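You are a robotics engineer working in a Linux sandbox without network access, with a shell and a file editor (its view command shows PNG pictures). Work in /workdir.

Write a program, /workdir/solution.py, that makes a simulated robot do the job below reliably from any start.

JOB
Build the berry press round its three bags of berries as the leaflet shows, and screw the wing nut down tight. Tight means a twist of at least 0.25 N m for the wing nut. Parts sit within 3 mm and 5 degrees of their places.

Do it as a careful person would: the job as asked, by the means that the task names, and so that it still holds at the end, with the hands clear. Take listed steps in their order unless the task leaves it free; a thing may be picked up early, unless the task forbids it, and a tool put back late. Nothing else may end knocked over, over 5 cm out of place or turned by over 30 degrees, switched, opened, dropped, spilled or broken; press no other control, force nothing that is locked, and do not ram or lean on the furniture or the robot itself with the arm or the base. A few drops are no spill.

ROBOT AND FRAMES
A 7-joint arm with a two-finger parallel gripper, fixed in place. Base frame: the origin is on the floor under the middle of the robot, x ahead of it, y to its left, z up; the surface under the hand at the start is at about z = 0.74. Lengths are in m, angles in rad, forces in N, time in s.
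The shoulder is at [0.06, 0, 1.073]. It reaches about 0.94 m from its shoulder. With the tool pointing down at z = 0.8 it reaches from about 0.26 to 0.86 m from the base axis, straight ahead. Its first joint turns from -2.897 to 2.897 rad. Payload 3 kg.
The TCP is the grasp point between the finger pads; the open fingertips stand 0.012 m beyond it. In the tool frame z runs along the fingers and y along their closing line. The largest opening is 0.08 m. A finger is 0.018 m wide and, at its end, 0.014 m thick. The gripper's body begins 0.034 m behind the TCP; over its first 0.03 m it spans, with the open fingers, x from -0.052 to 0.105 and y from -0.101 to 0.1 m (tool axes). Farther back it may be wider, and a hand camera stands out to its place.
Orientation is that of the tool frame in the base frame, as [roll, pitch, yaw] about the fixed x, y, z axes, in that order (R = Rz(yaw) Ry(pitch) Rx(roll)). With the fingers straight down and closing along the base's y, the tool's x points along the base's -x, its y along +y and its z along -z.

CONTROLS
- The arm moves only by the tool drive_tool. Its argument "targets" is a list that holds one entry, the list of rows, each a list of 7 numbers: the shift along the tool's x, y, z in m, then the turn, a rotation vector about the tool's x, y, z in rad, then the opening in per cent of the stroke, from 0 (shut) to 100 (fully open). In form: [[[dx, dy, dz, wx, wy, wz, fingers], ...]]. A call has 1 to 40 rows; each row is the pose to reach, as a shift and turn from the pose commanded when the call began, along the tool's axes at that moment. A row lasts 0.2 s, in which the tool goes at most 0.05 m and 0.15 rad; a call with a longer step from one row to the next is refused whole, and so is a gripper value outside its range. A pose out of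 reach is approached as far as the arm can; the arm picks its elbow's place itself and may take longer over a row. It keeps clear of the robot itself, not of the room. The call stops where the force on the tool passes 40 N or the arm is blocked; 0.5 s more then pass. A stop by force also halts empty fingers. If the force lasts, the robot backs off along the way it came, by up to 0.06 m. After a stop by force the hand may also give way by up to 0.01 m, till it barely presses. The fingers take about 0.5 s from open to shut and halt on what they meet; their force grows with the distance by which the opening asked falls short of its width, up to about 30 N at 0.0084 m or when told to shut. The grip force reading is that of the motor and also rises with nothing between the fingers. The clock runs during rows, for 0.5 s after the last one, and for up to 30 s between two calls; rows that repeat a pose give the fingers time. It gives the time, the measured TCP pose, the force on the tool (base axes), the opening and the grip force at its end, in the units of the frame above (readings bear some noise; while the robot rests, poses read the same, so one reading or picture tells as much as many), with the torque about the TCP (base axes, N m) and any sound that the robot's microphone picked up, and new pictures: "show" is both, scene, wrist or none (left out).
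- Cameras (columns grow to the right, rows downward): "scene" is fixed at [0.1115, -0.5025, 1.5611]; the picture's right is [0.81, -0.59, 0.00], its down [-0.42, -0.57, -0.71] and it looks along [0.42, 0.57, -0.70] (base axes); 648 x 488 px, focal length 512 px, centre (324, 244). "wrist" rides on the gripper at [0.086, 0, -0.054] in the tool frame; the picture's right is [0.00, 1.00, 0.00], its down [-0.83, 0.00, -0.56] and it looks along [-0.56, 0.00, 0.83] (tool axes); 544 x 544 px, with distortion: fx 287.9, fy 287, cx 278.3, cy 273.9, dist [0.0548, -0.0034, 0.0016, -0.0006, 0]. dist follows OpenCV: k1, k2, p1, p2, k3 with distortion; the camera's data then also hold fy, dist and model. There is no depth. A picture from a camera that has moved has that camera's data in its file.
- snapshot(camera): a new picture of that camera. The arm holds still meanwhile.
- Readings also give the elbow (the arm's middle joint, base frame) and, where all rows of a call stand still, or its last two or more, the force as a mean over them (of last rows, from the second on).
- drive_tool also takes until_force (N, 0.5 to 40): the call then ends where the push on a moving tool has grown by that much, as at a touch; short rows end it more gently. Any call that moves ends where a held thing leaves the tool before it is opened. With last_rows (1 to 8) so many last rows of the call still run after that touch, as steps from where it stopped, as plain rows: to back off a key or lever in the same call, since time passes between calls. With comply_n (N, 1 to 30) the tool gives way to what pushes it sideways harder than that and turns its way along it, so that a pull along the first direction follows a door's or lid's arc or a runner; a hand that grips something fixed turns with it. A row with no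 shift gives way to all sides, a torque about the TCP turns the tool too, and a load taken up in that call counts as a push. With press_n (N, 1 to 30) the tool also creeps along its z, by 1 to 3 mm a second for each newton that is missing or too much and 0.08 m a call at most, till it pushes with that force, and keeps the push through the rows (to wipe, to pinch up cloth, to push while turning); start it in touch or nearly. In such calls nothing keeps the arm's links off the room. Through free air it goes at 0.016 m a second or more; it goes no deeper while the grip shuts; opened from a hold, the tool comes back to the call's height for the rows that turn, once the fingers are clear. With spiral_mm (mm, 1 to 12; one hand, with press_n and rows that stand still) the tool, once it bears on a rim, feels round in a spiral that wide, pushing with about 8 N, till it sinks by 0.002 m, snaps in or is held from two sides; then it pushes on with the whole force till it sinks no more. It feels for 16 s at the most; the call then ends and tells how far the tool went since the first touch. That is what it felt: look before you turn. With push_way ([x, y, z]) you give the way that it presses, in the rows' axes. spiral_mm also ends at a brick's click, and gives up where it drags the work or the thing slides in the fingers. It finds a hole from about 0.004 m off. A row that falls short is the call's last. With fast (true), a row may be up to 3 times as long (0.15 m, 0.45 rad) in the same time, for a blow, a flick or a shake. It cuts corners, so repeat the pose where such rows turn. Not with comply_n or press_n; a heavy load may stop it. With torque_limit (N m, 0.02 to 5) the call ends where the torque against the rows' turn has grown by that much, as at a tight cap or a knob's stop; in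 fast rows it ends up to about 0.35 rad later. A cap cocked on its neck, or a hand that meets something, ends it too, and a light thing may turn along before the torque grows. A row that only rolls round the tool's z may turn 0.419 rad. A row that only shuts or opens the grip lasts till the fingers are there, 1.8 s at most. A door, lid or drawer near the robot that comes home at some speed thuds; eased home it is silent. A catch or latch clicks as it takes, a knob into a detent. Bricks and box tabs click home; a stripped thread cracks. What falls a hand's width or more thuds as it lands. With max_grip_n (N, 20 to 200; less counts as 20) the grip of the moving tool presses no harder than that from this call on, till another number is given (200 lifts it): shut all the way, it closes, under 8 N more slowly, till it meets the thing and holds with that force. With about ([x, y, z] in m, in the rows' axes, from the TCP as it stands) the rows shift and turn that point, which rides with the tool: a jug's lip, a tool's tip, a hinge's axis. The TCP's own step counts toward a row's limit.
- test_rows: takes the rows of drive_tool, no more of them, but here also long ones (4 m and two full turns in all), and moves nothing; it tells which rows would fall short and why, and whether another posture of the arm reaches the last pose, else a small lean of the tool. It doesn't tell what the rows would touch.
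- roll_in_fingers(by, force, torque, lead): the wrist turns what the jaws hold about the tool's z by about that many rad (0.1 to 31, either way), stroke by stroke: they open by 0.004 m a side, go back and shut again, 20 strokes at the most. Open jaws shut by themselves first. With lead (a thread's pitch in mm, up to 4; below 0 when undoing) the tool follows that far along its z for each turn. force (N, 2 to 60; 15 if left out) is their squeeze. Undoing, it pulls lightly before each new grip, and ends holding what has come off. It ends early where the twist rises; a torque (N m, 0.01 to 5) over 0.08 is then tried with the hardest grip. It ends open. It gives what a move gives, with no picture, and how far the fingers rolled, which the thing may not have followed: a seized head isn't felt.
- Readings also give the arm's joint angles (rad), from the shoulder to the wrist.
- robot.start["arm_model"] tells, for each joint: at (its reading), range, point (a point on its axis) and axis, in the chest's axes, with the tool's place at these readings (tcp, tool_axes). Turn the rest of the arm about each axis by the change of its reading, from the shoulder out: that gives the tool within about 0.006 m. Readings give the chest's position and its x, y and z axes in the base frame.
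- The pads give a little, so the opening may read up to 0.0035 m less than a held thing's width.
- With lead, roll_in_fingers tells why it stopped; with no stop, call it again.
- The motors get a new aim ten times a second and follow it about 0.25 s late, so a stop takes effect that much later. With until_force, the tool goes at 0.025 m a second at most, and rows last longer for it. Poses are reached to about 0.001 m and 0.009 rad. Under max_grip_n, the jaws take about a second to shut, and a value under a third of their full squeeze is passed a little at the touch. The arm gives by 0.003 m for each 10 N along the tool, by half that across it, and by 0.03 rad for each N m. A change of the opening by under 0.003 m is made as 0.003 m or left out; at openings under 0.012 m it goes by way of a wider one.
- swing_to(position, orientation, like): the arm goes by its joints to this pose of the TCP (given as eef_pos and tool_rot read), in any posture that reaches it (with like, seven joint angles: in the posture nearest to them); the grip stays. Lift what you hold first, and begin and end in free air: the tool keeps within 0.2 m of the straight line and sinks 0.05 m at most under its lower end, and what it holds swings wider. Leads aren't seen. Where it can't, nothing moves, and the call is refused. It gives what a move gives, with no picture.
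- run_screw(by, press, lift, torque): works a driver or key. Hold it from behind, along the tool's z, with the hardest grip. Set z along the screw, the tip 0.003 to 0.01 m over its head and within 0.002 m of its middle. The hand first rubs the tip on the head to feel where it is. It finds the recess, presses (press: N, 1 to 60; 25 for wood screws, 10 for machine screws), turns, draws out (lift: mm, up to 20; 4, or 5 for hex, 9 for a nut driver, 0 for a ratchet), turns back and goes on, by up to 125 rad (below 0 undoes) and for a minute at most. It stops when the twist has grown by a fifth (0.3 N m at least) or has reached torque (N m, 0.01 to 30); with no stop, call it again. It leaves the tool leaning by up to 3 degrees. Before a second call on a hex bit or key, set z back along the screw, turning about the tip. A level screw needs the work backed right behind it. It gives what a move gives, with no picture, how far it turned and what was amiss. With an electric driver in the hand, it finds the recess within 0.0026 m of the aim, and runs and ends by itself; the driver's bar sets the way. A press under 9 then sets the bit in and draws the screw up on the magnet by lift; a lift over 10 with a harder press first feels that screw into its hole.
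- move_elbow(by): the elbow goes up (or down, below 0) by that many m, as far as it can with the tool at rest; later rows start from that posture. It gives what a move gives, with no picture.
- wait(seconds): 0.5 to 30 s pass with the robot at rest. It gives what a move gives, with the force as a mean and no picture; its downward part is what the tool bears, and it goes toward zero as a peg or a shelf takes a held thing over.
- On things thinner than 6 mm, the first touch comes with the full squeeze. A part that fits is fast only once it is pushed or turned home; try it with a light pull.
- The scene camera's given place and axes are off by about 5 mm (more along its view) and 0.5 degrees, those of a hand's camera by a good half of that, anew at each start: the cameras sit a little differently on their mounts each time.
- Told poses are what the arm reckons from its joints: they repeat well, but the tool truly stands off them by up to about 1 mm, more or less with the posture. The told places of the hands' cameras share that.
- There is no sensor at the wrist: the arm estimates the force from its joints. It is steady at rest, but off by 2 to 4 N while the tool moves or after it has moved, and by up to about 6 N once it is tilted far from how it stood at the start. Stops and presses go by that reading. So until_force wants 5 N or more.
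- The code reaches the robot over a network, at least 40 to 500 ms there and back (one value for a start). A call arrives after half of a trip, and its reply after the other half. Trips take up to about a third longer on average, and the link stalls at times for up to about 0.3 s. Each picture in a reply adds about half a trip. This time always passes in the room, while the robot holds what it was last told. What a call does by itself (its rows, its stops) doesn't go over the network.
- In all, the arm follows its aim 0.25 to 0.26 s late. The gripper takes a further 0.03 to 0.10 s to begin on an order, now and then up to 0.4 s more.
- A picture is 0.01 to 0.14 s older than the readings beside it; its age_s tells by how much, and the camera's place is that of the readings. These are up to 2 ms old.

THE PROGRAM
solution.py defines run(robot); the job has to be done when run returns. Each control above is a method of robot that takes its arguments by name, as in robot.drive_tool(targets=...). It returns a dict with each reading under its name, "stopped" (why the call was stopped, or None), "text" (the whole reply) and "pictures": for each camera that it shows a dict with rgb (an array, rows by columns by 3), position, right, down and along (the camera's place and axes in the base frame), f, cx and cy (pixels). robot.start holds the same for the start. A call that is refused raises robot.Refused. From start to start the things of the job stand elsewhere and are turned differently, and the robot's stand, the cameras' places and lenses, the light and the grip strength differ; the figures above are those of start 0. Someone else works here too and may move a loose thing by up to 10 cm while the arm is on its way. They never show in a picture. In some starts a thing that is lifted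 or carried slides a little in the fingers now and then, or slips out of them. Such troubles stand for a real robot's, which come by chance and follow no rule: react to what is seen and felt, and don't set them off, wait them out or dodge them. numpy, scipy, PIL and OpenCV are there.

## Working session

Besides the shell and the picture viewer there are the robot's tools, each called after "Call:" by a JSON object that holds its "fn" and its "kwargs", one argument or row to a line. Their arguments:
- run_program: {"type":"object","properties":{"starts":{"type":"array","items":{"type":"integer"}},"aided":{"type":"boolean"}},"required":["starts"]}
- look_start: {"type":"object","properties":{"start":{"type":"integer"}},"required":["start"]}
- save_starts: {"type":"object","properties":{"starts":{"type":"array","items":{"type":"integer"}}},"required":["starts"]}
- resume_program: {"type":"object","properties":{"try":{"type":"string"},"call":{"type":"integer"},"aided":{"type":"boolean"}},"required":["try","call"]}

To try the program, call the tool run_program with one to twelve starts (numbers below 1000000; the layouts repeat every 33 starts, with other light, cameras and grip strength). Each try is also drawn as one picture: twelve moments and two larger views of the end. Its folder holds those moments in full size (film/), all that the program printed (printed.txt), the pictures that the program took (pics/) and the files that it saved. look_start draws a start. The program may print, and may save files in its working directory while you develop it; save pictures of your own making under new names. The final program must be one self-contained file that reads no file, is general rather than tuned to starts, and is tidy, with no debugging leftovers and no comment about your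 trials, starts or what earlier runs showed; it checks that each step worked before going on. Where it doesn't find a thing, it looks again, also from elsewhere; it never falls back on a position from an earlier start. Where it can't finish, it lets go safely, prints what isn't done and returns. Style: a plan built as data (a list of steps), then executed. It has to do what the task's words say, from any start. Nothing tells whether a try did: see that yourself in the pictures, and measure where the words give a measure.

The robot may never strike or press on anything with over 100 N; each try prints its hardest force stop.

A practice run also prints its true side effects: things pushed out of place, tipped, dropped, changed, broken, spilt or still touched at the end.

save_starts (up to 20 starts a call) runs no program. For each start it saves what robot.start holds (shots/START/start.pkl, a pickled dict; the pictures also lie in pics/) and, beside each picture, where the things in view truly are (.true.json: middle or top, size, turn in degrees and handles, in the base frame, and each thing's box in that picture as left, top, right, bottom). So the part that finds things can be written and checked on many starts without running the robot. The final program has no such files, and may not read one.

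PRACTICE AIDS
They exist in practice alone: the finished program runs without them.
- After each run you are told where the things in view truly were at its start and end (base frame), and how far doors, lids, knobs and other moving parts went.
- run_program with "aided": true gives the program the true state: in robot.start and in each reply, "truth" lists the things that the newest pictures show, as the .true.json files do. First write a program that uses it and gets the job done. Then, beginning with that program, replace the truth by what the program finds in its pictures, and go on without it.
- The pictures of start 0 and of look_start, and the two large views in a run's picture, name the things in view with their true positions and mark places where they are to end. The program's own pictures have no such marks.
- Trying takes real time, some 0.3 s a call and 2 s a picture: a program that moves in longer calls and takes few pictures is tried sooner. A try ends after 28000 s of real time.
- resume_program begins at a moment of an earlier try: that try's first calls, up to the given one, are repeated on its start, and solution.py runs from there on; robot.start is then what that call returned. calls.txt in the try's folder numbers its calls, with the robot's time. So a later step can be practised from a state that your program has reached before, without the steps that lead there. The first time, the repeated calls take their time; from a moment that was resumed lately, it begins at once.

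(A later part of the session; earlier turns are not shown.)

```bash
              BOTH_WAYS, entry=SOCKET_TOP, engaged=SOCKET_TOP - 2.5 * MM)
HOOPS = Part(HOOP, 1, 15 * MM, 16 * MM,
             [hand_at(74 * MM * heading(at) + 23.5 * MM * UP, at + side * math.pi / 2) for at in ALL_ROUND for side in (1, -1)],
             ALL_ROUND, entry=STAVE_TOP, engaged=STAVE_TOP - 4 * MM, wobble=(1.5 * MM, 0.7 * MM, 2 * MM, 0.03, 0.04, 0.02))
BOARDS = Part(BOARD, 1, 45.8 * MM, 16 * MM, [hand_at(30 * MM * heading(yaw) + 27.2 * MM * UP, yaw) for yaw in BOTH_WAYS],
              BOTH_WAYS, entry=SPINDLE_TOP, engaged=118 * MM)
BLOCKS = Part(BLOCK, 1, 52 * MM, 18 * MM, [hand_at(24.5 * MM * UP, yaw) for yaw in ALL_ROUND],
              ALL_ROUND, entry=SPINDLE_TOP, engaged=146 * MM)
WASHERS = Part(WASHER, 1, 39.4 * MM, 18 * MM, [hand_at(z * MM * UP, yaw) for z in (10, 13) for yaw in ALL_ROUND],
               ALL_ROUND, entry=SPINDLE_TOP, engaged=181 * MM, levels=(12 * MM, 4 * MM, 0.0))
NUTS = Part(NUT, 1, 30.8 * MM, 18 * MM, [hand_at(24 * MM * UP, yaw) for yaw in BOTH_WAYS],
            ALL_ROUND, entry=SPINDLE_TOP, engaged=191 * MM)
PARTS = (BAGS, STAVES, HOOPS, BOARDS, BLOCKS, WASHERS, NUTS)

SLIDES = grid(span(6 * MM, 1.5 * MM), [0], np.arange(-3, 13, 1.5) * MM, [0], span(14 * DEG, DEG), [0])
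NUDGES = grid(span(6 * MM, MM), span(6 * MM, MM), [0], [0], [0], span(3 * DEG, DEG))
PERCHES = grid(span(4 * MM, 2 * MM), span(4 * MM, 2 * MM), np.arange(0, 25, 2) * MM, span(0.06, 0.03), span(0.06, 0.03), [0])

SURVEYS = (  # x, y, distance of the camera, turn of the hand against its bearing
    [(0.64, 0.45, 0.43, 160 * DEG), (0.62, 0.13, 0.43, 160 * DEG), (0.62, -0.19, 0.43, 160 * DEG)],
    [(x, y, 0.33, 90 * DEG) for x, ys in ((0.5, (-0.25, 0.0, 0.25, 0.5)), (0.7, (0.5, 0.25, 0.0, -0.25))) for y in ys],
)
CALIBRATION_POSES = (  # turn against the bearing, offset from the spindle, height, lean
    (170 * DEG, 0.01, 0.25, 0.0), (85 * DEG, 0.01, 0.25, 0.2), (0.0, 0.03, 0.26, 0.4), (0.0, -0.03, 0.24, -0.15), (-90 * DEG, 0.01, 0.25, 0.0))
TIGHT = 0.55


def clearance(points, things):
    near = [(shape, pose) for shape, pose in things if np.linalg.norm(points[0, :2] - pose[:2, 3]) < 0.36]
    return min([solid.distance(carry(inverse(pose), points)).min() for shape, pose in near for solid in shape.solids], default=1.0)


def overlap(one, other):
    return min(clearance(carry(a[1], a[0].edges[:, :3]), [b]) for a, b in ((one, other), (other, one))) < -MM


# ---------------------------------------------------------------- the job

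class Job:
    def __init__(self, robot):
        self.arm = Arm(robot)
        self.table = TABLE
        self.pan = None
        self.trays = []
        self.loose = []         # things still to be fitted
        self.built = []         # things in the press, with poses in the pan's frame
        self.held = None        # the thing in the hand, with its pose in the hand's frame
        self.taken_from = None
        self.mirages = []       # sightings that a close look did not bear out
        self.tray_home = None

    # -------- what is where

    def press(self):
        return [] if self.pan is None else [(PAN, self.pan)] + [(t.part.shape, self.pan @ t.pose) for t in self.built]

    def scenery(self, without=None):
        return self.press() + [(TRAY, pose) for pose in self.trays] + [(t.part.shape, t.pose) for t in self.loose if t is not without]

    def in_hand(self):
        return [(self.held.part.shape, self.arm.pose @ self.held.pose)] if self.held else []

    def tray_under(self, pose):
        return next((tray for tray in self.trays if np.all(np.abs((inverse(tray) @ pose)[:2, 3]) < (0.167, 0.14))), None)

    def ground(self, pose):
        return self.table + (0.0 if self.tray_under(pose) is None else 4 * MM)

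    # -------- moving about

    def go(self, *targets, **options):
        """A move that nothing should stop."""
        stopped = self.arm.move(*targets, **options)
        self.check_hold()
        if stopped:
            raise Trouble(f"the arm was stopped: {stopped}")

    def check_hold(self):
        if self.held and self.arm.gap < self.held.part.width - 5 * MM:
            name, self.held = self.held.part.shape.name, None
            raise Trouble(f"the {name} slipped out of the fingers")

    def safe_height(self, hand, over_press):
        """The height of the hand at which it and its load clear the things below."""
        points = hand_points(self.arm.gap)
        if self.held:
            points = np.vstack([points, carry(self.held.pose, self.held.part.shape.edges[:, :3])])
        return self.table + (0.222 if over_press else 0.142) - (points @ hand[2, :3]).min()

    def travel(self, target):
        """Up, over and down to the target."""
        start = self.arm.aim
        route = [at_height(start, max(start[2, 3], self.safe_height(start, self.pan is None or apart(start, self.pan) < 0.15)))]
        end = at_height(target, max(target[2, 3], self.safe_height(target, self.pan is None or apart(target, self.pan) < 0.15)))
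        legs = math.ceil(apart(start, target) / 0.15)
        for k in range(1, legs):
            stop = between(route[0], end, k / legs)
            stop = at_height(stop, max(stop[2, 3], self.safe_height(stop, self.pan is None or apart(stop, self.pan) < 0.25)))
            while stretch(stop) > LONGEST_STRETCH:
                stop = shifted(stop, -0.01 * heading(bearing(stop)))
            route.append(stop)
        self.go(route[0], *route, end, end, target, target, rest=0)

    def viewpoint(self, place, distance, turn, lean=0.3):
        """The reachable pose of the hand from which the camera has the place in the middle of its free view."""
        yaw = bearing(frame(place)) + turn
        for lean in np.arange(lean, -0.5, -0.1):
            hand = hand_at(place, yaw, lean)
            camera = hand @ self.arm.mount
            ray = camera[:3, :3] @ [0, -0.28, 0.96]
            hand = shifted(hand, place - distance * ray - camera[:3, 3])
            if reachable(hand):
                return hand
        while stretch(hand) > EASY_STRETCH:
            hand = shifted(hand, -0.01 * heading(bearing(hand)))
        return hand

    def look_from(self, hand):
        self.travel(hand)
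        return self.arm.look()

    def handiest(self, hands, opening, things, also=lambda hand: 0.0):
        """The index of the pose with the most room and the least stretch, or None if none will do."""
        points, now = hand_points(opening), tilt_and_yaw(self.arm.aim)[1]
        costs = []
        for hand in hands:
            cost = math.inf
            if reachable(hand):
                placed = carry(hand, points)
                room = clearance(placed, things)
                if room > 0.5 * MM and placed[:, 2].min() > self.ground(hand) + 0.5 * MM:
                    tilt, yaw = tilt_and_yaw(hand)
                    cost = (max(0.0, 7 * MM - room) / MM + 0.3 * max(0.0, stretch(hand) - EASY_STRETCH) / MM
                            + 4 * np.linalg.norm(tilt) + 0.2 * abs(yaw - now) + also(hand))
            costs.append(cost)
        return int(np.argmin(costs)) if min(costs) < math.inf else None

    # -------- finding things

    def survey(self):
        """Looks over the table until the pan and all loose parts are found."""
        if not self.held:
            self.arm.opening = FULLY_OPEN
        views = []
        for stops in SURVEYS:
            if abs(stops[-1][1] - self.arm.aim[1, 3]) < abs(stops[0][1] - self.arm.aim[1, 3]):
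                stops = stops[::-1]
            views += [self.look_from(self.viewpoint(np.array([x, y, self.table]), distance, turn)) for x, y, distance, turn in stops]
            if self.pan is None:
                self.pan = self.pan_among(views, ROUGHLY_RESTING)
            if self.pan is not None and self.take_stock(views):
                return
        if self.pan is None:
            raise Trouble("the pan is not to be seen")

    def pan_among(self, views, sigma=RESTING):
        """The pan's pose as seen best, wherever it stands in the views."""
        found = []
        for view in views:
            found += sightings(view, PAN, self.table, view.eye, 0.3, self.in_hand(), 4, sigma)
            if self.built:
                riders = [(t.part.shape, t.pose) for t in self.built]
                guesses = [pose for _, pose in found]
                if any(shape is HOOP for shape, _ in riders):
                    guesses += sweep(view, HOOP, self.table + 133.5 * MM, view.eye, 0.3, 2)
                found = [self.loaded_pan(view, guess, riders) for guess in guesses]
        score, pose = max(found, key=lambda sighting: sighting[0], default=(0.0, None))
        return at_height(pose, self.table) if score > 0.5 else None

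    def loaded_pan(self, view, guess, riders):
        """Fits the pan at a guessed place, with what is built on it, over all its turns."""
        fits = []
        for yaw in yaw_of(self.pan) + span(45 * DEG, 3 * DEG):
            pose = upright(*guess[:2, 3], self.table, yaw)
            things = [(PAN, pose)] + [(shape, pose @ seat) for shape, seat in riders]
            seen = [(view.edges(shape, place, things + self.in_hand()), place) for shape, place in things]
            fits.append((sum(len(edges) * view.scores(edges, place, view.soft) for edges, place in seen), pose, things))
        _, pose, things = max(fits, key=lambda fit: fit[0])
        return track(view, PAN, pose, things[1:] + self.in_hand(), NUDGES, RESTING)[::-1]

    def take_stock(self, views):
        """Lists the trays and the loose parts anew; tells whether all were found."""
        wanted = {part: part.count - sum(t.part is part for t in self.built + ([self.held] if self.held else [])) for part in PARTS}
        trays, found = [], []
        for view in views:
            trays += sightings(view, TRAY, self.table, view.eye, 0.25, self.press(), 3)
            for part in PARTS:
                for level in part.levels[:-1] if wanted[part] else ():
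                    found += [(score, Thing(part, pose)) for score, pose in
                              sightings(view, part.shape, self.table + level, view.eye, 0.3, self.press(), 3 + 3 * wanted[part])]
        self.trays, self.loose = [], []
        for score, pose in sorted(trays, key=lambda sighting: -sighting[0]):
            if score > 0.45 and all(apart(pose, tray) > 0.27 for tray in self.trays):
                self.trays.append(pose @ upright(yaw=math.pi * (pose[0, 0] < 0)))
        for score, thing in sorted(found, key=lambda sighting: -sighting[0]):
            taken = self.press() + [(t.part.shape, t.pose) for t in self.loose]
            if (score > 0.48 and wanted[thing.part] and not any(overlap((thing.part.shape, thing.pose), other) for other in taken)
                    and not any(t.part is thing.part and apart(t.pose, thing.pose) < 6 * MM for t in self.mirages + self.loose)):
                self.loose.append(thing)
                wanted[thing.part] -= 1
        return not any(wanted.values())

    def calibrate(self):
        """Measures the camera's seat on the hand, and the pan, from five sides of the pan."""
        views, poses = [], []
        for turn, offset, height, lean in CALIBRATION_POSES * 2:
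            yaw = bearing(self.pan) + turn
            view = self.look_from(hand_at(self.pan[:3, 3] + offset * heading(yaw) + height * UP, yaw, lean))
            found = sightings(view, PAN, self.table, self.pan[:3, 3], 0.15, [], 3, ROUGHLY_RESTING)
            if not found or found[0][0] < 0.5:
                self.pan = None
                self.survey()
                continue
            self.pan = at_height(upright(*found[0][1][:3, 3], yaw_of(found[0][1])), self.table)
            views, poses = views[-4:] + [view], poses[-4:] + [found[0][1]]
            if len(views) == 5:
                mount, pan = calibrate(views, poses, self.arm.mount)
                fits = [refine(view, PAN, pan, [], RESTING) for view in views]
                if all(score > 0.6 and apart(pose, pan) < 0.9 * MM for pose, score in fits):
                    self.arm.mount, self.table = mount, pan[2, 3]
                    self.pan = pan @ upright(yaw=SOCKETS[np.argmax(sum(spout_scores(view, pan, []) for view in views))])
                    return
                for view in views:
                    view.mount = self.arm.mount
        raise Trouble("the views of the pan do not agree")

    def watch_pan(self, view):
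        """Updates the pan's pose; tells whether it still stood where it was last seen."""
        others = self.scenery()[1:] + self.in_hand()
        if len(view.edges(PAN, self.pan, others)) < 60:
            return True
        pose, score = track(view, PAN, self.pan, others, NUDGES, (1.5 * MM, 1.5 * MM, 1e-5, 1e-5, 1e-5, 0.015))
        if score > 0.5:
            still, self.pan = apart(pose, self.pan) < 3 * MM, pose
            return still
        self.find_pan()
        return False

    def find_pan(self):
        for turn, distance in ((0.0, 0.42), (90 * DEG, 0.42), (170 * DEG, 0.48)):
            pan = self.pan_among([self.look_from(self.viewpoint(self.pan[:3, 3], distance, turn, 0.0))])
            if pan is not None:
                self.pan = pan
                return
        raise Trouble("the pan is not to be seen")

    def close_look(self, thing):
        """Measures a loose thing from the hand's place over it; tells whether it is there."""
        view, part, others = self.arm.look(), thing.part, self.scenery(thing)
        levels = [self.table + level for level in part.levels] if thing.pose[2, 3] < self.table + 0.02 else [thing.pose[2, 3]]
        found = [sighting for z in levels for sighting in sightings(view, part.shape, z, thing.pose[:3, 3], 0.02, others, 3)
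                 if sighting[0] > 0.45]
        if not found:
            return False

        def merit(sighting):
            score, pose = sighting
            return score + 0.1 * (abs(pose[2, 3] - self.ground(pose)) < MM or pose[2, 3] > self.table + 0.01)

        pose = max(found, key=merit)[1]
        turn = wrapped(yaw_of(pose) - yaw_of(thing.pose), math.pi) if part.shape.period else 0.0
        thing.pose = upright(*pose[:3, 3], yaw_of(thing.pose) + turn)
        return True

    # -------- taking a part

    def next_loose(self, part):
        """The farthest bag first, so that the tray is drawn near only once; else the nearest of its kind."""
        if not any(thing.part is part for thing in self.loose):
            self.survey()
        things = sorted((thing for thing in self.loose if thing.part is part), key=lambda thing: apart(thing.pose, frame(SHOULDER)))
        if not things:
            raise Trouble(f"no {part.shape.name} is to be seen")
        return things[-1 if part is BAGS else 0]

    def choose_grip(self, thing, nearer=np.zeros(3)):
        """The best grip on the thing, if it and its surroundings were shifted by nearer."""
        part = thing.part
        things = [(shape, shifted(pose, nearer)) for shape, pose in self.scenery(thing)]
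        hands = [shifted(thing.pose, nearer) @ grip for grip in part.grips]
        best = self.handiest(hands, part.width + part.slack, things, lambda hand: 20 * hand[2, 3])
        return None if best is None else part.grips[best]

    def fetch(self, part):
        thing = self.next_loose(part)
        grip = self.choose_grip(thing)
        if grip is None:
            self.draw_near(thing)
            thing = self.next_loose(part)
            grip = self.choose_grip(thing)
        self.arm.opening = part.width + part.slack
        for _ in range(4):
            if grip is None:
                raise Trouble(f"the hand cannot get at the {part.shape.name}")
            expected = thing.pose
            self.travel(shifted(expected @ grip, 0.07 * UP))
            if not self.close_look(thing):
                self.mirages.append(thing)
                self.loose = []
                raise Trouble(f"the {part.shape.name} is not where it was seen")
            if apart(thing.pose, expected) < 12 * MM and angle_between(thing.pose, expected) < 8 * DEG and reachable(thing.pose @ grip):
                break
            grip = self.choose_grip(thing)
        self.grasp(thing, grip)

    def grasp(self, thing, grip):
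        part, hand = thing.part, thing.pose @ grip
        above = part.shape.edges[:, 2].max() - grip[2, 3] + 0.018
        self.go(shifted(hand, above * UP), step=0.02)
        self.arm.centre(np.zeros(3), hand[:3, 3])
        self.arm.feel((hand[2, 3] - self.arm.pose[2, 3]) * UP, 10)
        if self.arm.pose[2, 3] - hand[2, 3] < 3 * MM:
            self.arm.jaws(0.0)
        if abs(self.arm.gap - part.width) > 3.5 * MM:
            self.arm.jaws(part.width + part.slack)
            self.go(shifted(self.arm.aim, 0.05 * UP), step=0.02)
            raise Trouble(f"the fingers missed the {part.shape.name}")
        self.loose.remove(thing)
        self.held = Thing(part, frame((0, 0, hand[2, 3] - self.arm.pose[2, 3])) @ inverse(grip))
        self.held.pose = inverse(shifted(grip, (self.arm.pose[2, 3] - hand[2, 3]) * UP))
        self.taken_from, self.mirages = thing.pose, []
        self.go(shifted(self.arm.aim, 0.025 * UP), step=0.01, rest=0)

    def watch_held(self, view):
        """Measures how the part sits in the fingers."""
        part = self.held.part
        pose, score = track(view, part.shape, view.hand @ self.held.pose, [], SLIDES, part.wobble, view.hand)
        if score > 0.3:
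            self.held.pose = inverse(view.hand) @ pose

    # -------- the tray

    def slide_tray(self, tray, distance):
        """Hooks both fingertips on the tray's near rim and slides it along its length."""
        start, rim = (-0.148, -0.155) if distance < 0 else (-0.19, -0.179)
        hand = tray @ hand_at((start, 0, 0.0185), 0.0, -8 * DEG)
        self.arm.opening = 0.06
        self.travel(shifted(hand, 0.03 * UP))
        self.arm.feel(-0.03 * UP)
        if self.arm.pose[2, 3] < hand[2, 3] + 4 * MM:
            self.arm.feel((rim - start + distance) * tray[:3, 0], 30)
            self.arm.shift(-math.copysign(6 * MM, distance) * tray[:3, 0])
        self.go(shifted(self.arm.aim, 0.05 * UP), step=0.02)

    def find_tray(self, tray):
        view = self.look_from(self.viewpoint(tray[:3, 3], 0.4, 0.0, 0.0))
        found = sightings(view, TRAY, self.table, tray[:3, 3], 0.13, self.press(), 3)
        if not found or found[0][0] < 0.4:
            raise Trouble("the tray is not to be seen")
        return found[0][1] @ upright(yaw=math.pi * (found[0][1][0, 0] < 0))

    def draw_near(self, thing):
        """Pulls the tray towards the robot until the thing on it is within easy reach."""
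        tray = self.tray_under(thing.pose)
        if tray is None:
            return
        distance = next((d for d in np.arange(0.01, 0.2, 0.01) if self.choose_grip(thing, -d * tray[:3, 0]) is not None), None)
        if distance is not None:
            tray = self.find_tray(tray)
            self.tray_home = tray if self.tray_home is None else self.tray_home
            self.slide_tray(tray, -distance - 0.015)
            self.survey()

    def return_tray(self):
        for _ in range(3):
            if self.tray_home is None:
                return
            tray = self.find_tray(min(self.trays + [shifted(self.tray_home, -0.1 * self.tray_home[:3, 0])],
                                      key=lambda pose: apart(pose, self.tray_home)))
            self.trays = [pose for pose in self.trays if apart(pose, tray) > 0.2] + [tray]
            distance = (inverse(tray) @ self.tray_home)[0, 3]
            if distance < 0.02:
                self.tray_home = None
            else:
                self.slide_tray(tray, distance - 0.008)
        if self.tray_home is not None:
            raise Trouble("the tray did not slide back")

    # -------- fitting a part

    def lowest(self, seat):
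        """How low the held part's underside can go at its seat before the hand would touch the press."""
        part = self.held.part
        points = carry(self.pan @ seat @ inverse(self.held.pose), hand_points(part.width + 12 * MM))
        for rise in np.arange(-3, 30, 0.5) * MM:
            if clearance(points + rise * UP, self.press()) > 1.2 * MM:
                return seat[2, 3] + rise
        return math.inf

    def choose_turn(self, seat):
        """The seat, turned in the one of its equal ways that suits the hand best."""
        part = self.held.part
        seats = [seat @ upright(yaw=turn) for turn in part.turns]
        hands = [self.pan @ at_height(pose, max(pose[2, 3], part.engaged)) @ inverse(self.held.pose) for pose in seats]

        def preference(hand):
            cost = 0.0 if reachable(at_height(hand, self.safe_height(hand, True))) else math.inf
            if part is STAVES:      # the camera sees the foot only where no neighbour stands on its side
                cost += 3 * (clearance(carry(hand, np.array([[0.04, 0, 0.06]])), self.press()) < 0.02)
            if part is NUTS:        # leaves the wrist room for half a turn
                cost += 5 * abs(tilt_and_yaw(hand)[1] - bearing(hand) - 135 * DEG)
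            return cost

        best = self.handiest(hands, part.width + 12 * MM, self.press(), preference)
        if best is None:
            raise Trouble(f"the hand cannot bring the {part.shape.name} to its place")
        return seats[best]

    def hover(self, seat, height):
        return self.pan @ at_height(seat, height) @ inverse(self.held.pose)

    def insert(self, seat):
        """Lowers the held part into its seat, until it may be let go; gives the seat as turned."""
        part, near = self.held.part, False
        aside = np.zeros(3)
        for attempt in range(8):
            if not near:
                seat = self.choose_turn(seat)
                self.travel(self.hover(seat, SPINDLE_TOP + 0.02))
                view = self.arm.look()
                self.watch_held(view)
                if not self.watch_pan(view):
                    continue
            self.go(self.hover(seat, SPINDLE_TOP + 0.02) if not near else self.arm.aim, self.hover(seat, part.entry + 8 * MM), step=0.03)
            view = self.arm.look()
            self.watch_held(view)
            near = self.watch_pan(view)
            if not near:
                continue
            target = self.hover(seat, part.entry + 8 * MM)
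            if angle_between(target, self.arm.aim) > 0.015:
                self.go(target)
            self.arm.centre(self.held.pose[:3, 3], (self.pan @ seat)[:3, 3] + aside)
            self.arm.feel((self.table + self.lowest(seat) - self.underside()) * UP)
            self.check_hold()
            if self.underside() < self.table + part.engaged:
                return seat
            self.go(shifted(self.arm.aim, (self.table + part.entry + 8 * MM - self.underside()) * UP), step=0.01)
            aside = 1.5 * MM * heading(2.4 * attempt) * (attempt > 0)
        raise Trouble(f"the {part.shape.name} does not go into its place")

    def underside(self):
        return (self.arm.pose @ self.held.pose)[2, 3]

    def release(self):
        self.arm.jaws(self.held.part.width + 12 * MM)
        self.held = None
        self.go(shifted(self.arm.aim, 0.02 * UP), shifted(self.arm.aim, 0.085 * UP), step=0.02, rest=1)

    def inspect(self, part, seat):
        """Looks whether the part sits in its seat; if it sits askew, it counts as loose again."""
        self.built.append(Thing(part, seat))
        view = self.arm.look()
        if not self.watch_pan(view):
            view = self.look_from(self.viewpoint((self.pan @ seat)[:3, 3], 0.26, 0.0, 0.0))
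        self.built.pop()
        goal = self.pan @ seat
        sigma = (3 * MM, 3 * MM, 1e-5, 1e-5, 1e-5, 1e-5) if part is BAGS else (1.5 * MM, 1.5 * MM, 3 * MM, 0.02, 0.02, 0.03)
        pose, score = track(view, part.shape, goal, self.press(), NUDGES if part is BAGS else PERCHES, sigma)
        middle = part.shape.edges[:, 2].max() / 2 * UP
        off = np.linalg.norm(carry(pose, middle) - carry(goal, middle))
        if score > 0.35 and off < 2.6 * MM and pose[2, 2] > math.cos(4 * DEG):
            self.built.append(Thing(part, seat))
            return
        if score > 0.35:
            self.loose.append(Thing(part, upright(*pose[:3, 3], yaw_of(pose))))
        raise Trouble(f"the {part.shape.name} does not sit in its place")

    def fit(self, part, seat):
        if not self.held:
            self.fetch(part)
        seat = self.insert(seat)
        self.release()
        self.inspect(part, seat)

    # -------- the nut

    def screw_down(self, part, seat):
        """Runs the nut down by half turns and tightens it."""
        arm = self.arm
        if not self.held:
            self.fetch(part)
        self.insert(seat)
        grip = self.held.pose
        self.held = None
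        tight = 0
        for _ in range(30):
            start = arm.aim
            room = tilt_and_yaw(start)[1] - bearing(start) - TWIST_RANGE[0]
            stopped = arm.roll(min(math.pi, room), 0.3 if not tight else 0.1, press_n=5, torque_limit=TIGHT)
            down = (arm.pose @ grip)[2, 3] - self.table - seat[2, 3] < 2.5 * MM
            tight = tight + 1 if stopped and down else 0
            if tight >= 2 and self.holds_twist():
                break
            arm.jaws(part.width + 14 * MM)
            yaw = tilt_and_yaw(arm.pose)[1]
            if yaw - bearing(start) < TWIST_RANGE[1] - math.pi:
                hand = hand_at([*self.pan[:2, 3], arm.pose[2, 3]], yaw)
                self.go(shifted(hand, 0.028 * UP), step=0.02)
                arm.roll(-math.pi, 0.4)
                arm.feel(-0.028 * UP, 12)
            arm.jaws(0.0)
        else:
            raise Trouble("the nut does not get tight")
        arm.jaws(part.width + 14 * MM)
        self.go(shifted(arm.aim, 0.085 * UP), step=0.02)
        self.built.append(Thing(part, seat))

    def holds_twist(self):
        """Winds the wrist up in small steps, until it reads a steady twist well above what counts as tight."""
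        rest = self.arm.reading["wrist_torque"][2]
        for _ in range(6):
            self.arm.roll(0.015)
            if self.arm.reading["wrist_torque"][2] - max(rest, 0.0) > TIGHT:
                return True
        return False

    # -------- ending

    def let_go(self):
        """Sets down what is still in the hand and leaves the hand clear above the table."""
        if self.held:
            hand = at_height(self.taken_from, self.taken_from[2, 3]) @ inverse(self.held.pose)
            self.travel(shifted(hand, 0.03 * UP))
            self.arm.feel(-0.032 * UP)
            self.release()
        self.go(at_height(self.arm.aim, max(self.arm.aim[2, 3], self.table + 0.3)))


def on_ring(radius, angle, z):
    return upright(*(radius * heading(angle))[:2], z, angle + math.pi / 2)


# Seats are in the pan's frame, whose x points to the spout.
PLAN = [
    ("find the pan and the parts", Job.survey, ()),
    ("measure the pan and the camera", Job.calibrate, ()),
    *((f"stand bag {k + 1} between the ribs", Job.fit, (BAGS, on_ring(34 * MM, angle, FLOOR))) for k, angle in enumerate(RIBS + 60 * DEG)),
    *((f"stand stave {k + 1} in its socket", Job.fit, (STAVES, on_ring(69.7 * MM, angle, FLOOR))) for k, angle in enumerate(SOCKETS)),
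    ("push the tray back", Job.return_tray, ()),
    ("put the hoop over the staves", Job.fit, (HOOPS, upright(z=133.5 * MM))),
    ("lay the board on the bags", Job.fit, (BOARDS, upright(z=114 * MM, yaw=math.pi / 2))),
    ("put the block on the board", Job.fit, (BLOCKS, upright(z=142 * MM))),
    ("put the washer on the block", Job.fit, (WASHERS, upright(z=172 * MM))),
    ("screw the wing nut down tight", Job.screw_down, (NUTS, upright(z=178 * MM))),
]
ATTEMPTS = 6


def carry_out(job, name, action, arguments):
    for _ in range(ATTEMPTS):
        try:
            action(job, *arguments)
            return True
        except Trouble as trouble:
            print(f"{name}: {trouble}")
    return False


def run(robot):
    job = Job(robot)
    left = list(PLAN)
    while left and carry_out(job, *left[0]):
        left.pop(0)
    carry_out(job, "let go", Job.let_go, ())
    print("Not done: " + "; ".join(name for name, *_ in left) if left else "The press is built and the wing nut is tight.")
E
sed -i 's/^import math$/import math\nfrom dataclasses import dataclass/' dev/p1_geo.py
sed -i '/self.held = Thing(part, frame((0, 0, hand/d; s/        self.held.pose = inverse(shifted(grip/        self.held = Thing(part, inverse(shifted(grip/; s/(self.arm.pose\[2, 3\] - hand\[2, 3\]) \* UP))$/(self.arm.pose[2, 3] - hand[2, 3]) * UP)))/' dev/p6_job.py
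cat > dev/dbg.py <<'E'


# ======== development only
import pickle as _pk, traceback as _tb, time as _tm
_LOG=[]; _N=[0]; _JOB=[None]
def _xy(p): return '(%.1f %.1f %.1f y%.1f t%.1f)'%(*(p[:3,3]*1000),yaw_of(p)/DEG,math.acos(min(1,abs(p[2,2])))/DEG)
def _log(*a):
    j=_JOB[0]; _LOG.append('[%d %.0fs] '%(_N[0],j.arm.reading['clock'] if j else 0)+' '.join(str(x) for x in a))
class _Rob:
    def __init__(s,r): s.r=r; s.start=r.start; s.Refused=r.Refused
    def __getattr__(s,k):
        f=getattr(s.r,k)
        def g(**kw):
            o=f(**kw); _N[0]+=1
            snd=[l for l in o['text'].split('\n') if 'sound' in l or 'hear' in l]
            if o['stopped'] or snd or k not in('drive_tool','snapshot'): _log('  stop',{a:b for a,b in kw.items() if a!='targets'},o.get('eef_pos'),'F',o.get('wrist_force'),'T',o.get('wrist_torque'),'gap',o.get('finger_gap'),(o['stopped'] or '')[:110],snd or '')
            s.truth=o.get('truth')
            return o
        return g
_V=[]
_look=Arm.look
def _look2(s):
    v=_look(s); j=_JOB[0]; v.n=_N[0]
    T=lambda L:[(t.part.shape.name,t.pose.copy()) for t in L]
    _V.append(dict(n=_N[0],hand=v.hand,mount=v.mount,gap=s.gap,pan=j.pan,table=j.table,trays=list(j.trays),loose=T(j.loose),built=T(j.built),held=T([j.held] if j.held else []),truth=s.robot.truth))
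    return v
Arm.look=_look2
_track=track
def track(view,shape,pose,others,offsets,sigma,pivot=None):
    p,s=_track(view,shape,pose,others,offsets,sigma,pivot)
    pv=frame(pose[:3,3]) if pivot is None else pivot; d=inverse(pv)@p@inverse(pose)@pv
    _log('  track',shape.name,'held' if pivot is not None else '','%.2f'%s,'n',len(view.edges(shape,p,others)),np.round(d[:3,3]*1000,1),np.round(Rotation.from_matrix(d[:3,:3]).as_rotvec()/DEG,1))
    return p,s
def _wrap(name,after):
    f=getattr(Job,name)
    def g(s,*a,**k):
        r=f(s,*a,**k); after(s,r,*a); return r
    setattr(Job,name,g)
_wrap('take_stock',lambda s,r,*a:_log('stock',r,'pan',_xy(s.pan),'trays',[_xy(t) for t in s.trays],[t.part.shape.name+'(%.0f %.0f %.0f)'%tuple(t.pose[:3,3]*1000) for t in s.loose]))
_wrap('close_look',lambda s,r,t:_log('  close',r,t.part.shape.name,_xy(t.pose),'hand',_xy(s.arm.pose)))
_wrap('slide_tray',lambda s,r,t,d:_log('slide',_xy(t),d))
_wrap('find_tray',lambda s,r,t:_log('tray',_xy(r)))
_wrap('find_pan',lambda s,r:_log('!find_pan',_xy(s.pan)))
_wrap('holds_twist',lambda s,r:_log('twist',r,s.arm.reading['wrist_torque']))
_wrap('insert',lambda s,r,*a:_log('  in',_xy(inverse(s.pan@r)@s.arm.pose@s.held.pose),'F',s.arm.reading['wrist_force']))
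_co=carry_out
_print=print
_EV=[]
def print(*a): _log('!!',*a); _EV.append(_LOG[-1][:170])
def carry_out(job,name,action,args):
    _JOB[0]=job; _log('STEP',name); r=_co(job,name,action,args)
    if action is Job.calibrate: _log('mount',np.round(job.arm.mount[:3,3]*1000,1),'pan',_xy(job.pan))
    return r
_run=run
def run(robot):
    t=_tm.process_time()
    try: _run(_Rob(robot))
    except Exception: _EV.append(_tb.format_exc()[-700:]); _log(_tb.format_exc())
    open('log.txt','w').write('\n'.join(_LOG)+'\n'); _pk.dump(_V,open('views.pkl','wb'))
    _print('\n'.join(_EV[-10:])); _print('cpu %.0f'%(_tm.process_time()-t))
E
cat > dev/mk.sh <<'E'
#!/bin/sh
cd /workdir; cat dev/p[1-9]_*.py > final.py
if [ "$1" = final ]; then cp final.py solution.py; else cat final.py dev/dbg.py > solution.py; fi
python -c "import solution" && python -m pyflakes final.py 2>/dev/null; rm -rf __pycache__
E
chmod +x dev/mk.sh; dev/mk.sh; wc -l final.py; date
```

```text
1199 final.py
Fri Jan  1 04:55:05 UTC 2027
```

Call:
{"fn": "run_program", "kwargs": {
  "starts": [0]
}}

```text
start 0: the program ran to its end; ended at 14 s after 6 calls; force stops 0; side effects: none; picture: runs/017_start0/film.png
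truly, at the start (base frame, m): berry press pan middle [0.601, 0.091, 0.837], turned -85.0 degrees; muslin berry bag middle [0.737, 0.487, 0.783], turned -95.0 degrees; muslin berry bag middle [0.729, 0.397, 0.783], turned -95.0 degrees; muslin berry bag middle [0.722, 0.307, 0.783], turned -95.0 degrees; press stave middle [0.558, 0.511, 0.801], turned -95.0 degrees; press stave middle [0.554, 0.461, 0.801], turned -95.0 degrees; press stave middle [0.55, 0.411, 0.801], turned -95.0 degrees; press stave middle [0.546, 0.361, 0.801], turned -95.0 degrees; press stave middle [0.542, 0.312, 0.801], turned -95.0 degrees; press stave middle [0.643, 0.504, 0.801], turned -95.0 degrees; press stave middle [0.639, 0.454, 0.801], turned -95.0 degrees; press stave middle [0.635, 0.404, 0.801], turned -95.0 degrees; press stave middle [0.631, 0.355, 0.801], turned -95.0 degrees; press stave middle [0.627, 0.305, 0.801], turned -95.0 degrees; basket hoop middle [0.694, -0.197, 0.754], turned -91.0 degrees; pressing board middle [0.534, -0.179, 0.758], turned -91.0 degrees
truly, at the end (base frame, m): berry press pan middle [0.601, 0.091, 0.837], turned -85.0 degrees; muslin berry bag middle [0.737, 0.487, 0.783], turned -95.0 degrees; muslin berry bag middle [0.729, 0.397, 0.783], turned -95.0 degrees; muslin berry bag middle [0.722, 0.307, 0.783], turned -95.0 degrees; press stave middle [0.558, 0.511, 0.801], turned -95.0 degrees; press stave middle [0.554, 0.461, 0.801], turned -95.0 degrees; press stave middle [0.55, 0.411, 0.801], turned -95.0 degrees; press stave middle [0.546, 0.361, 0.801], turned -95.0 degrees; press stave middle [0.542, 0.312, 0.801], turned -95.0 degrees; press stave middle [0.643, 0.504, 0.801], turned -95.0 degrees; press stave middle [0.639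, 0.454, 0.801], turned -95.0 degrees; press stave middle [0.635, 0.404, 0.801], turned -95.0 degrees; press stave middle [0.631, 0.355, 0.801], turned -95.0 degrees; press stave middle [0.627, 0.305, 0.801], turned -95.0 degrees; basket hoop middle [0.694, -0.197, 0.754], turned -91.0 degrees; pressing board middle [0.534, -0.179, 0.758], turned -91.0 degrees

                                ~~~~~~~~~~~~~~~^^^^^^^
  File "solution.py", line 1236, in g
    r=f(s,*a,**k); after(s,r,*a); return r
  File "solution.py", line 824, in take_stock
    sightings(view, part.shape, self.table + level, view.eye, 0.3, self.press(), 3 + 3 * wanted[part])]
    ~~~~~~~~~^^^^^^^^^^^^^^^^^^^^^^^^^^^^^^^^^^^^^^^^^^^^^^^^^^^^^^^^^^^^^^^^^^^^^^^^^^^^^^^^^^^^^^^^^
  File "solution.py", line 432, in sightings
    if view.painted(shape, pose, others):
       ~~~~~~~~~~~~^^^^^^^^^^^^^^^^^^^^^
  File "solution.py", line 324, in painted
    return np.mean(PAINTS[shape.paint](red - green, blue - green) | glare) >= 0.4
                   ~~~~~~^^^^^^^^^^^^^
KeyError: 'steel'

cpu 3
```

```bash
cd /workdir && ls dev && wc -l dev/p*.py && cat dev/p1_geo.py dev/p2_shapes.py
```

```text
ba.py
dbg.py
e1.py
e10.py
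e11.py
e12.py
e2.py
e3.py
e4.py
e5.py
e6.py
e7.py
e8.py
e9.py
geo.py
lib0.py
lib1.py
mk.sh
p1_geo.py
p2_shapes.py
p3_view.py
p4_find.py
p5_arm.py
p6_job.py
tools.py
   88 dev/p1_geo.py
  142 dev/p2_shapes.py
  154 dev/p3_view.py
   88 dev/p4_find.py
  132 dev/p5_arm.py
  595 dev/p6_job.py
 1199 total
"""Builds the berry press round its three bags and screws the wing nut down.

Everything is found with the wrist camera by matching edge models of the parts.
Poses are 4 x 4 matrices in the base frame; a part's origin is the middle of its underside.
"""
import itertools
import math
from dataclasses import dataclass

import cv2
import numpy as np
from scipy.spatial.transform import Rotation

MM = 0.001
DEG = math.pi / 180
UP = np.array([0.0, 0.0, 1.0])
TABLE = 0.74


# ---------------------------------------------------------------- poses

def spin(vector):
    return Rotation.from_rotvec(vector).as_matrix()


def frame(place=(0, 0, 0), axes=np.eye(3)):
    pose = np.eye(4)
    pose[:3, :3], pose[:3, 3] = axes, place
    return pose


def upright(x=0.0, y=0.0, z=0.0, yaw=0.0):
    return frame((x, y, z), spin(UP * yaw))


def step_of(six):
    """Poses for shifts and rotation vectors, one or many."""
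    six = np.asarray(six, float)
    pose = np.tile(np.eye(4), six.shape[:-1] + (1, 1))
    pose[..., :3, :3], pose[..., :3, 3] = spin(six[..., 3:]), six[..., :3]
    return pose


def inverse(pose):
    return frame(-pose[:3, :3].T @ pose[:3, 3], pose[:3, :3].T)


def carry(pose, points):
    return points @ np.swapaxes(pose[..., :3, :3], -1, -2) + (pose[:, None, :3, 3] if pose.ndim == 3 else pose[:3, 3])


def shifted(pose, by):
    return frame(pose[:3, 3] + by, pose[:3, :3])


def at_height(pose, z):
    return shifted(pose, UP * (z - pose[2, 3]))


def yaw_of(pose):
    return math.atan2(pose[1, 0], pose[0, 0])


def heading(angle):
    return np.array([math.cos(angle), math.sin(angle), 0.0])


def wrapped(angle, period=2 * math.pi):
    return (angle + period / 2) % period - period / 2


def apart(one, other):
    return float(np.linalg.norm(one[:2, 3] - other[:2, 3]))


def hand_at(place, yaw=0.0, lean=0.0):
    """Fingers down, the camera on the side opposite to yaw, the hand leaning towards yaw."""
    return frame(place, spin(UP * yaw) @ spin([0, lean + math.pi, 0]))


def grid(*axes):
    return np.stack(np.meshgrid(*axes, indexing="ij"), -1).reshape(-1, len(axes))


def span(half, step):
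    return np.arange(-round(half / step), round(half / step) + 1) * step


# ---------------------------------------------------------------- solids and their edges (sizes in mm)

def line(start, end, spacing=2.5):
    """Points along an edge, each with the edge's direction."""
    start, end = np.array(start, float), np.array(end, float)
    length = np.linalg.norm(end - start)
    count = max(2, round(length / spacing))
    points = start + ((np.arange(count) + 1.0) / (count + 1))[:, None] * (end - start)
    return np.hstack([points * MM, np.tile((end - start) / length, (count, 1))])


def circle(radius, z, count=None):
    angle = np.linspace(0, 2 * math.pi, count or max(20, round(2.2 * radius)), endpoint=False)
    cos, sin = np.cos(angle), np.sin(angle)
    return np.column_stack([radius * MM * cos, radius * MM * sin, z * MM + 0 * cos, -sin, cos, 0 * cos])


def outline(corners, z, spacing=2.5):
    return np.vstack([line((*a, z), (*b, z), spacing) for a, b in zip(corners, corners[1:] + corners[:1])])


def turned(edges, angles):
    return np.vstack([np.hstack([edges[:, :3] @ spin(UP * a).T, edges[:, 3:] @ spin(UP * a).T]) for a in angles])


class Box:
    def __init__(self, x, y, z, yaw=0.0):
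        self.sides = np.array([x, y, z], float)
        self.low, self.high = self.sides.T * MM
        self.axes = spin(UP * yaw)

    def face(self, level=1):
        (x0, x1), (y0, y1), z = self.sides
        return outline([(x0, y0), (x1, y0), (x1, y1), (x0, y1)], z[level])

    def edges(self):
        x, y, z = self.sides
        posts = [line((a, b, z[0]), (a, b, z[1]), 4) for a in x for b in y]
        return np.vstack([self.face(0), self.face(1), *posts])

    def distance(self, points):
        out = np.maximum(self.low - points @ self.axes, points @ self.axes - self.high)
        return np.linalg.norm(np.maximum(out, 0), axis=-1) + np.minimum(out.max(-1), 0)

    def hides(self, eye, points, skin):
        eye, way = eye @ self.axes, (points - eye) @ self.axes + 1e-12
        a, b = (self.low + skin - eye) / way, (self.high - skin - eye) / way
        return np.maximum(np.minimum(a, b).max(1), 0) < np.minimum(np.maximum(a, b).min(1), 1)


class Tube:
    def __init__(self, inner, outer, z):
        self.inner, self.outer, self.low, self.high = inner * MM, outer * MM, z[0] * MM, z[1] * MM

    def distance(self, points):
        radius = np.hypot(points[..., 0], points[..., 1])
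        out = np.stack([np.maximum(radius - self.outer, self.inner - radius if self.inner else -1),
                        np.maximum(self.low - points[..., 2], points[..., 2] - self.high)], -1)
        return np.linalg.norm(np.maximum(out, 0), axis=-1) + np.minimum(out.max(-1), 0)

    def hides(self, eye, points, skin):
        way = points - eye + 1e-12
        a, b = (self.low + skin - eye[2]) / way[:, 2], (self.high - skin - eye[2]) / way[:, 2]
        first, last = np.maximum(np.minimum(a, b), 0), np.minimum(np.maximum(a, b), 1)
        nearest = np.clip(-(way[:, :2] @ eye[:2]) / (way[:, :2] ** 2).sum(1), first, last)
        radii = [np.linalg.norm(eye[:2] + t[:, None] * way[:, :2], axis=1) for t in (first, last, nearest)]
        return (first < last) & (radii[2] < self.outer - skin) & (np.maximum(*radii[:2]) > self.inner + skin)

    def flanks(self, eye):
        """The two straight edges of the outline as seen from the eye."""
        reach = math.hypot(*eye[:2])
        if reach < 1.05 * self.outer:
            return np.zeros((0, 6))
        side = math.acos(self.outer / reach)
        post = line((self.outer / MM, 0, self.low / MM), (self.outer / MM, 0, self.high / MM))
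        return turned(post, math.atan2(eye[1], eye[0]) + np.array([side, -side]))


class Shape:
    """A part: its solids, the level outline by which it is searched, its other edges and its paint.

    period is the turn about its axis after which it looks the same, 0 for a round part.
    """

    def __init__(self, name, solids, top, more=(), period=0.0, barrel=None, paint=None, spots=None):
        self.name, self.solids, self.period, self.barrel, self.paint = name, solids, period, barrel, paint
        self.top = np.vstack(top)
        self.angular = bool(np.abs(np.sum(self.top[:, :2] * self.top[:, 3:5], axis=1)).max() > MM)
        self.edges = np.vstack([self.top, *more])
        self.spots = None if spots is None else spots[:, :3]

    def edges_from(self, eye):
        return self.edges if self.barrel is None else np.vstack([self.edges, self.barrel.flanks(eye)])


SOCKETS = np.arange(10) * 36 * DEG
RIBS = np.arange(3) * 120 * DEG
SOCKET_EDGES = np.vstack([line((r, -w, 51), (r, w, 51), 5) for r, w in ((60.45, 11.5), (64.15, 11.5), (75.2, 15), (79.55, 15))]
                         + [line((65, w, 51), (75, w, 51)) for w in (-17.45, 17.45)])
PAN_MARKS = np.vstack([turned(line((12, w, 44.5), (58, w, 44.5)), RIBS) for w in (-1.5, 1.5)]
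                      + [line((106, w, 36), (125, w, 35), 1) for w in (-6.1, 6.1)])
PAN = Shape("pan", [Tube(99.6, 103.75, (36, 56)), Tube(0, 103.75, (28, 36)), Tube(0, 6, (36, 191))],
            [circle(103.75, 56), circle(99.6, 56, 110)], [circle(4.2, 194), turned(SOCKET_EDGES, SOCKETS), PAN_MARKS[::2]],
            period=36 * DEG, paint="red", spots=circle(101.7, 56, 60))

TRAY_RIM = [Box((-169, 169), sorted((s * 138, s * 142.5)), (0, 13.4)) for s in (-1, 1)]
TRAY_RIM += [Box(sorted((s * 164.5, s * 169)), (-142.5, 142.5), (0, 13.4)) for s in (-1, 1)]
TRAY = Shape("tray", TRAY_RIM,
             [line((s * 169.2, -125, 13.4), (s * 169.2, 125, 13.4), 4) for s in (-1, 1)]
             + [line((-150, s * 142.5, 13.4), (150, s * 142.5, 13.4), 4) for s in (-1, 1)],
             period=180 * DEG, paint="slate", spots=outline([(-158, -132), (158, -132), (158, 132), (-158, 132)], 4, 20))

BAG = Shape("bag", [Tube(0, 20, (0, 76)), Tube(0, 22, (7.5, 60))], [circle(5.55, 78.4, 28), circle(2.5, 78.4, 16)],
            [circle(20, 76, 30), circle(22, 7.5, 40)], barrel=Tube(0, 23, (12, 66)),
            paint="purple", spots=np.vstack([circle(10, 77, 12), circle(15, 76.5, 20)]))

PLANK = Box((-17, 17), (-5, 5), (0, 115))
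STAVE = Shape("stave", [PLANK], [outline([(-17, -5), (17, -5), (17, 5), (-17, 5)], 115, 1.5)], [PLANK.edges()],
              period=180 * DEG, paint="wood", spots=np.vstack([line((-15, 0, 115), (15, 0, 115))]
                                                              + [line((x, y, 25), (x, y, 110), 10) for x, y in ((17, 0), (-17, 0), (0, 5), (0, -5))]))

HOOP = Shape("hoop", [Tube(66.7, 81.1, (17.5, 21)), Tube(78, 81.1, (0, 21))], [circle(66.7, 21), circle(81.1, 21)],
             [circle(83, 0, 60)], paint="steel", spots=circle(74, 21, 60))

BATTENS = [Box((-40, 40), y, (14, 27)) for y in ((-23, -11), (11, 23))]
BOARD = Shape("board", [Tube(6.6, 61.5, (0, 14)), *BATTENS], [circle(61.5, 14), circle(6.6, 14)],
              [circle(61.5, 0, 50), *(batten.face() for batten in BATTENS)],
              period=180 * DEG, paint="wood", spots=circle(53, 14, 40))

BLOCK = Shape("block", [Tube(6.6, 26, (0, 30))], [circle(26, 30), circle(7.7, 30)], [circle(26, 0, 40)],
              barrel=Tube(0, 26, (0, 30)), paint="wood", spots=circle(17, 30))

WASHER = Shape("washer", [Tube(6.6, 20, (0, 6))], [circle(20, 6), circle(7.2, 6)], [circle(20, 0, 30)],
               paint="brass", spots=circle(14, 6))

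WING_EDGES = np.vstack([line((18, y, 26.5), (36, y, 32.5), 1.5) for y in (-3.7, 3.7)] + [line((41, -3.7, 31), (41, 3.7, 31))])
NUT = Shape("nut", [Tube(6, 16, (0, 26)), Box((16, 41), (-3.7, 3.7), (12, 26)), Box((-41, -16), (-3.7, 3.7), (12, 26))],
            [circle(16, 26), circle(6.6, 26)], [circle(16, 0, 30), turned(WING_EDGES, (0, math.pi))],
            period=180 * DEG, barrel=Tube(0, 16, (0, 26)), paint="iron",
            spots=np.vstack([circle(12, 26), turned(line((20, 0, 27), (36, 0, 32.5)), (0, math.pi))]))
```

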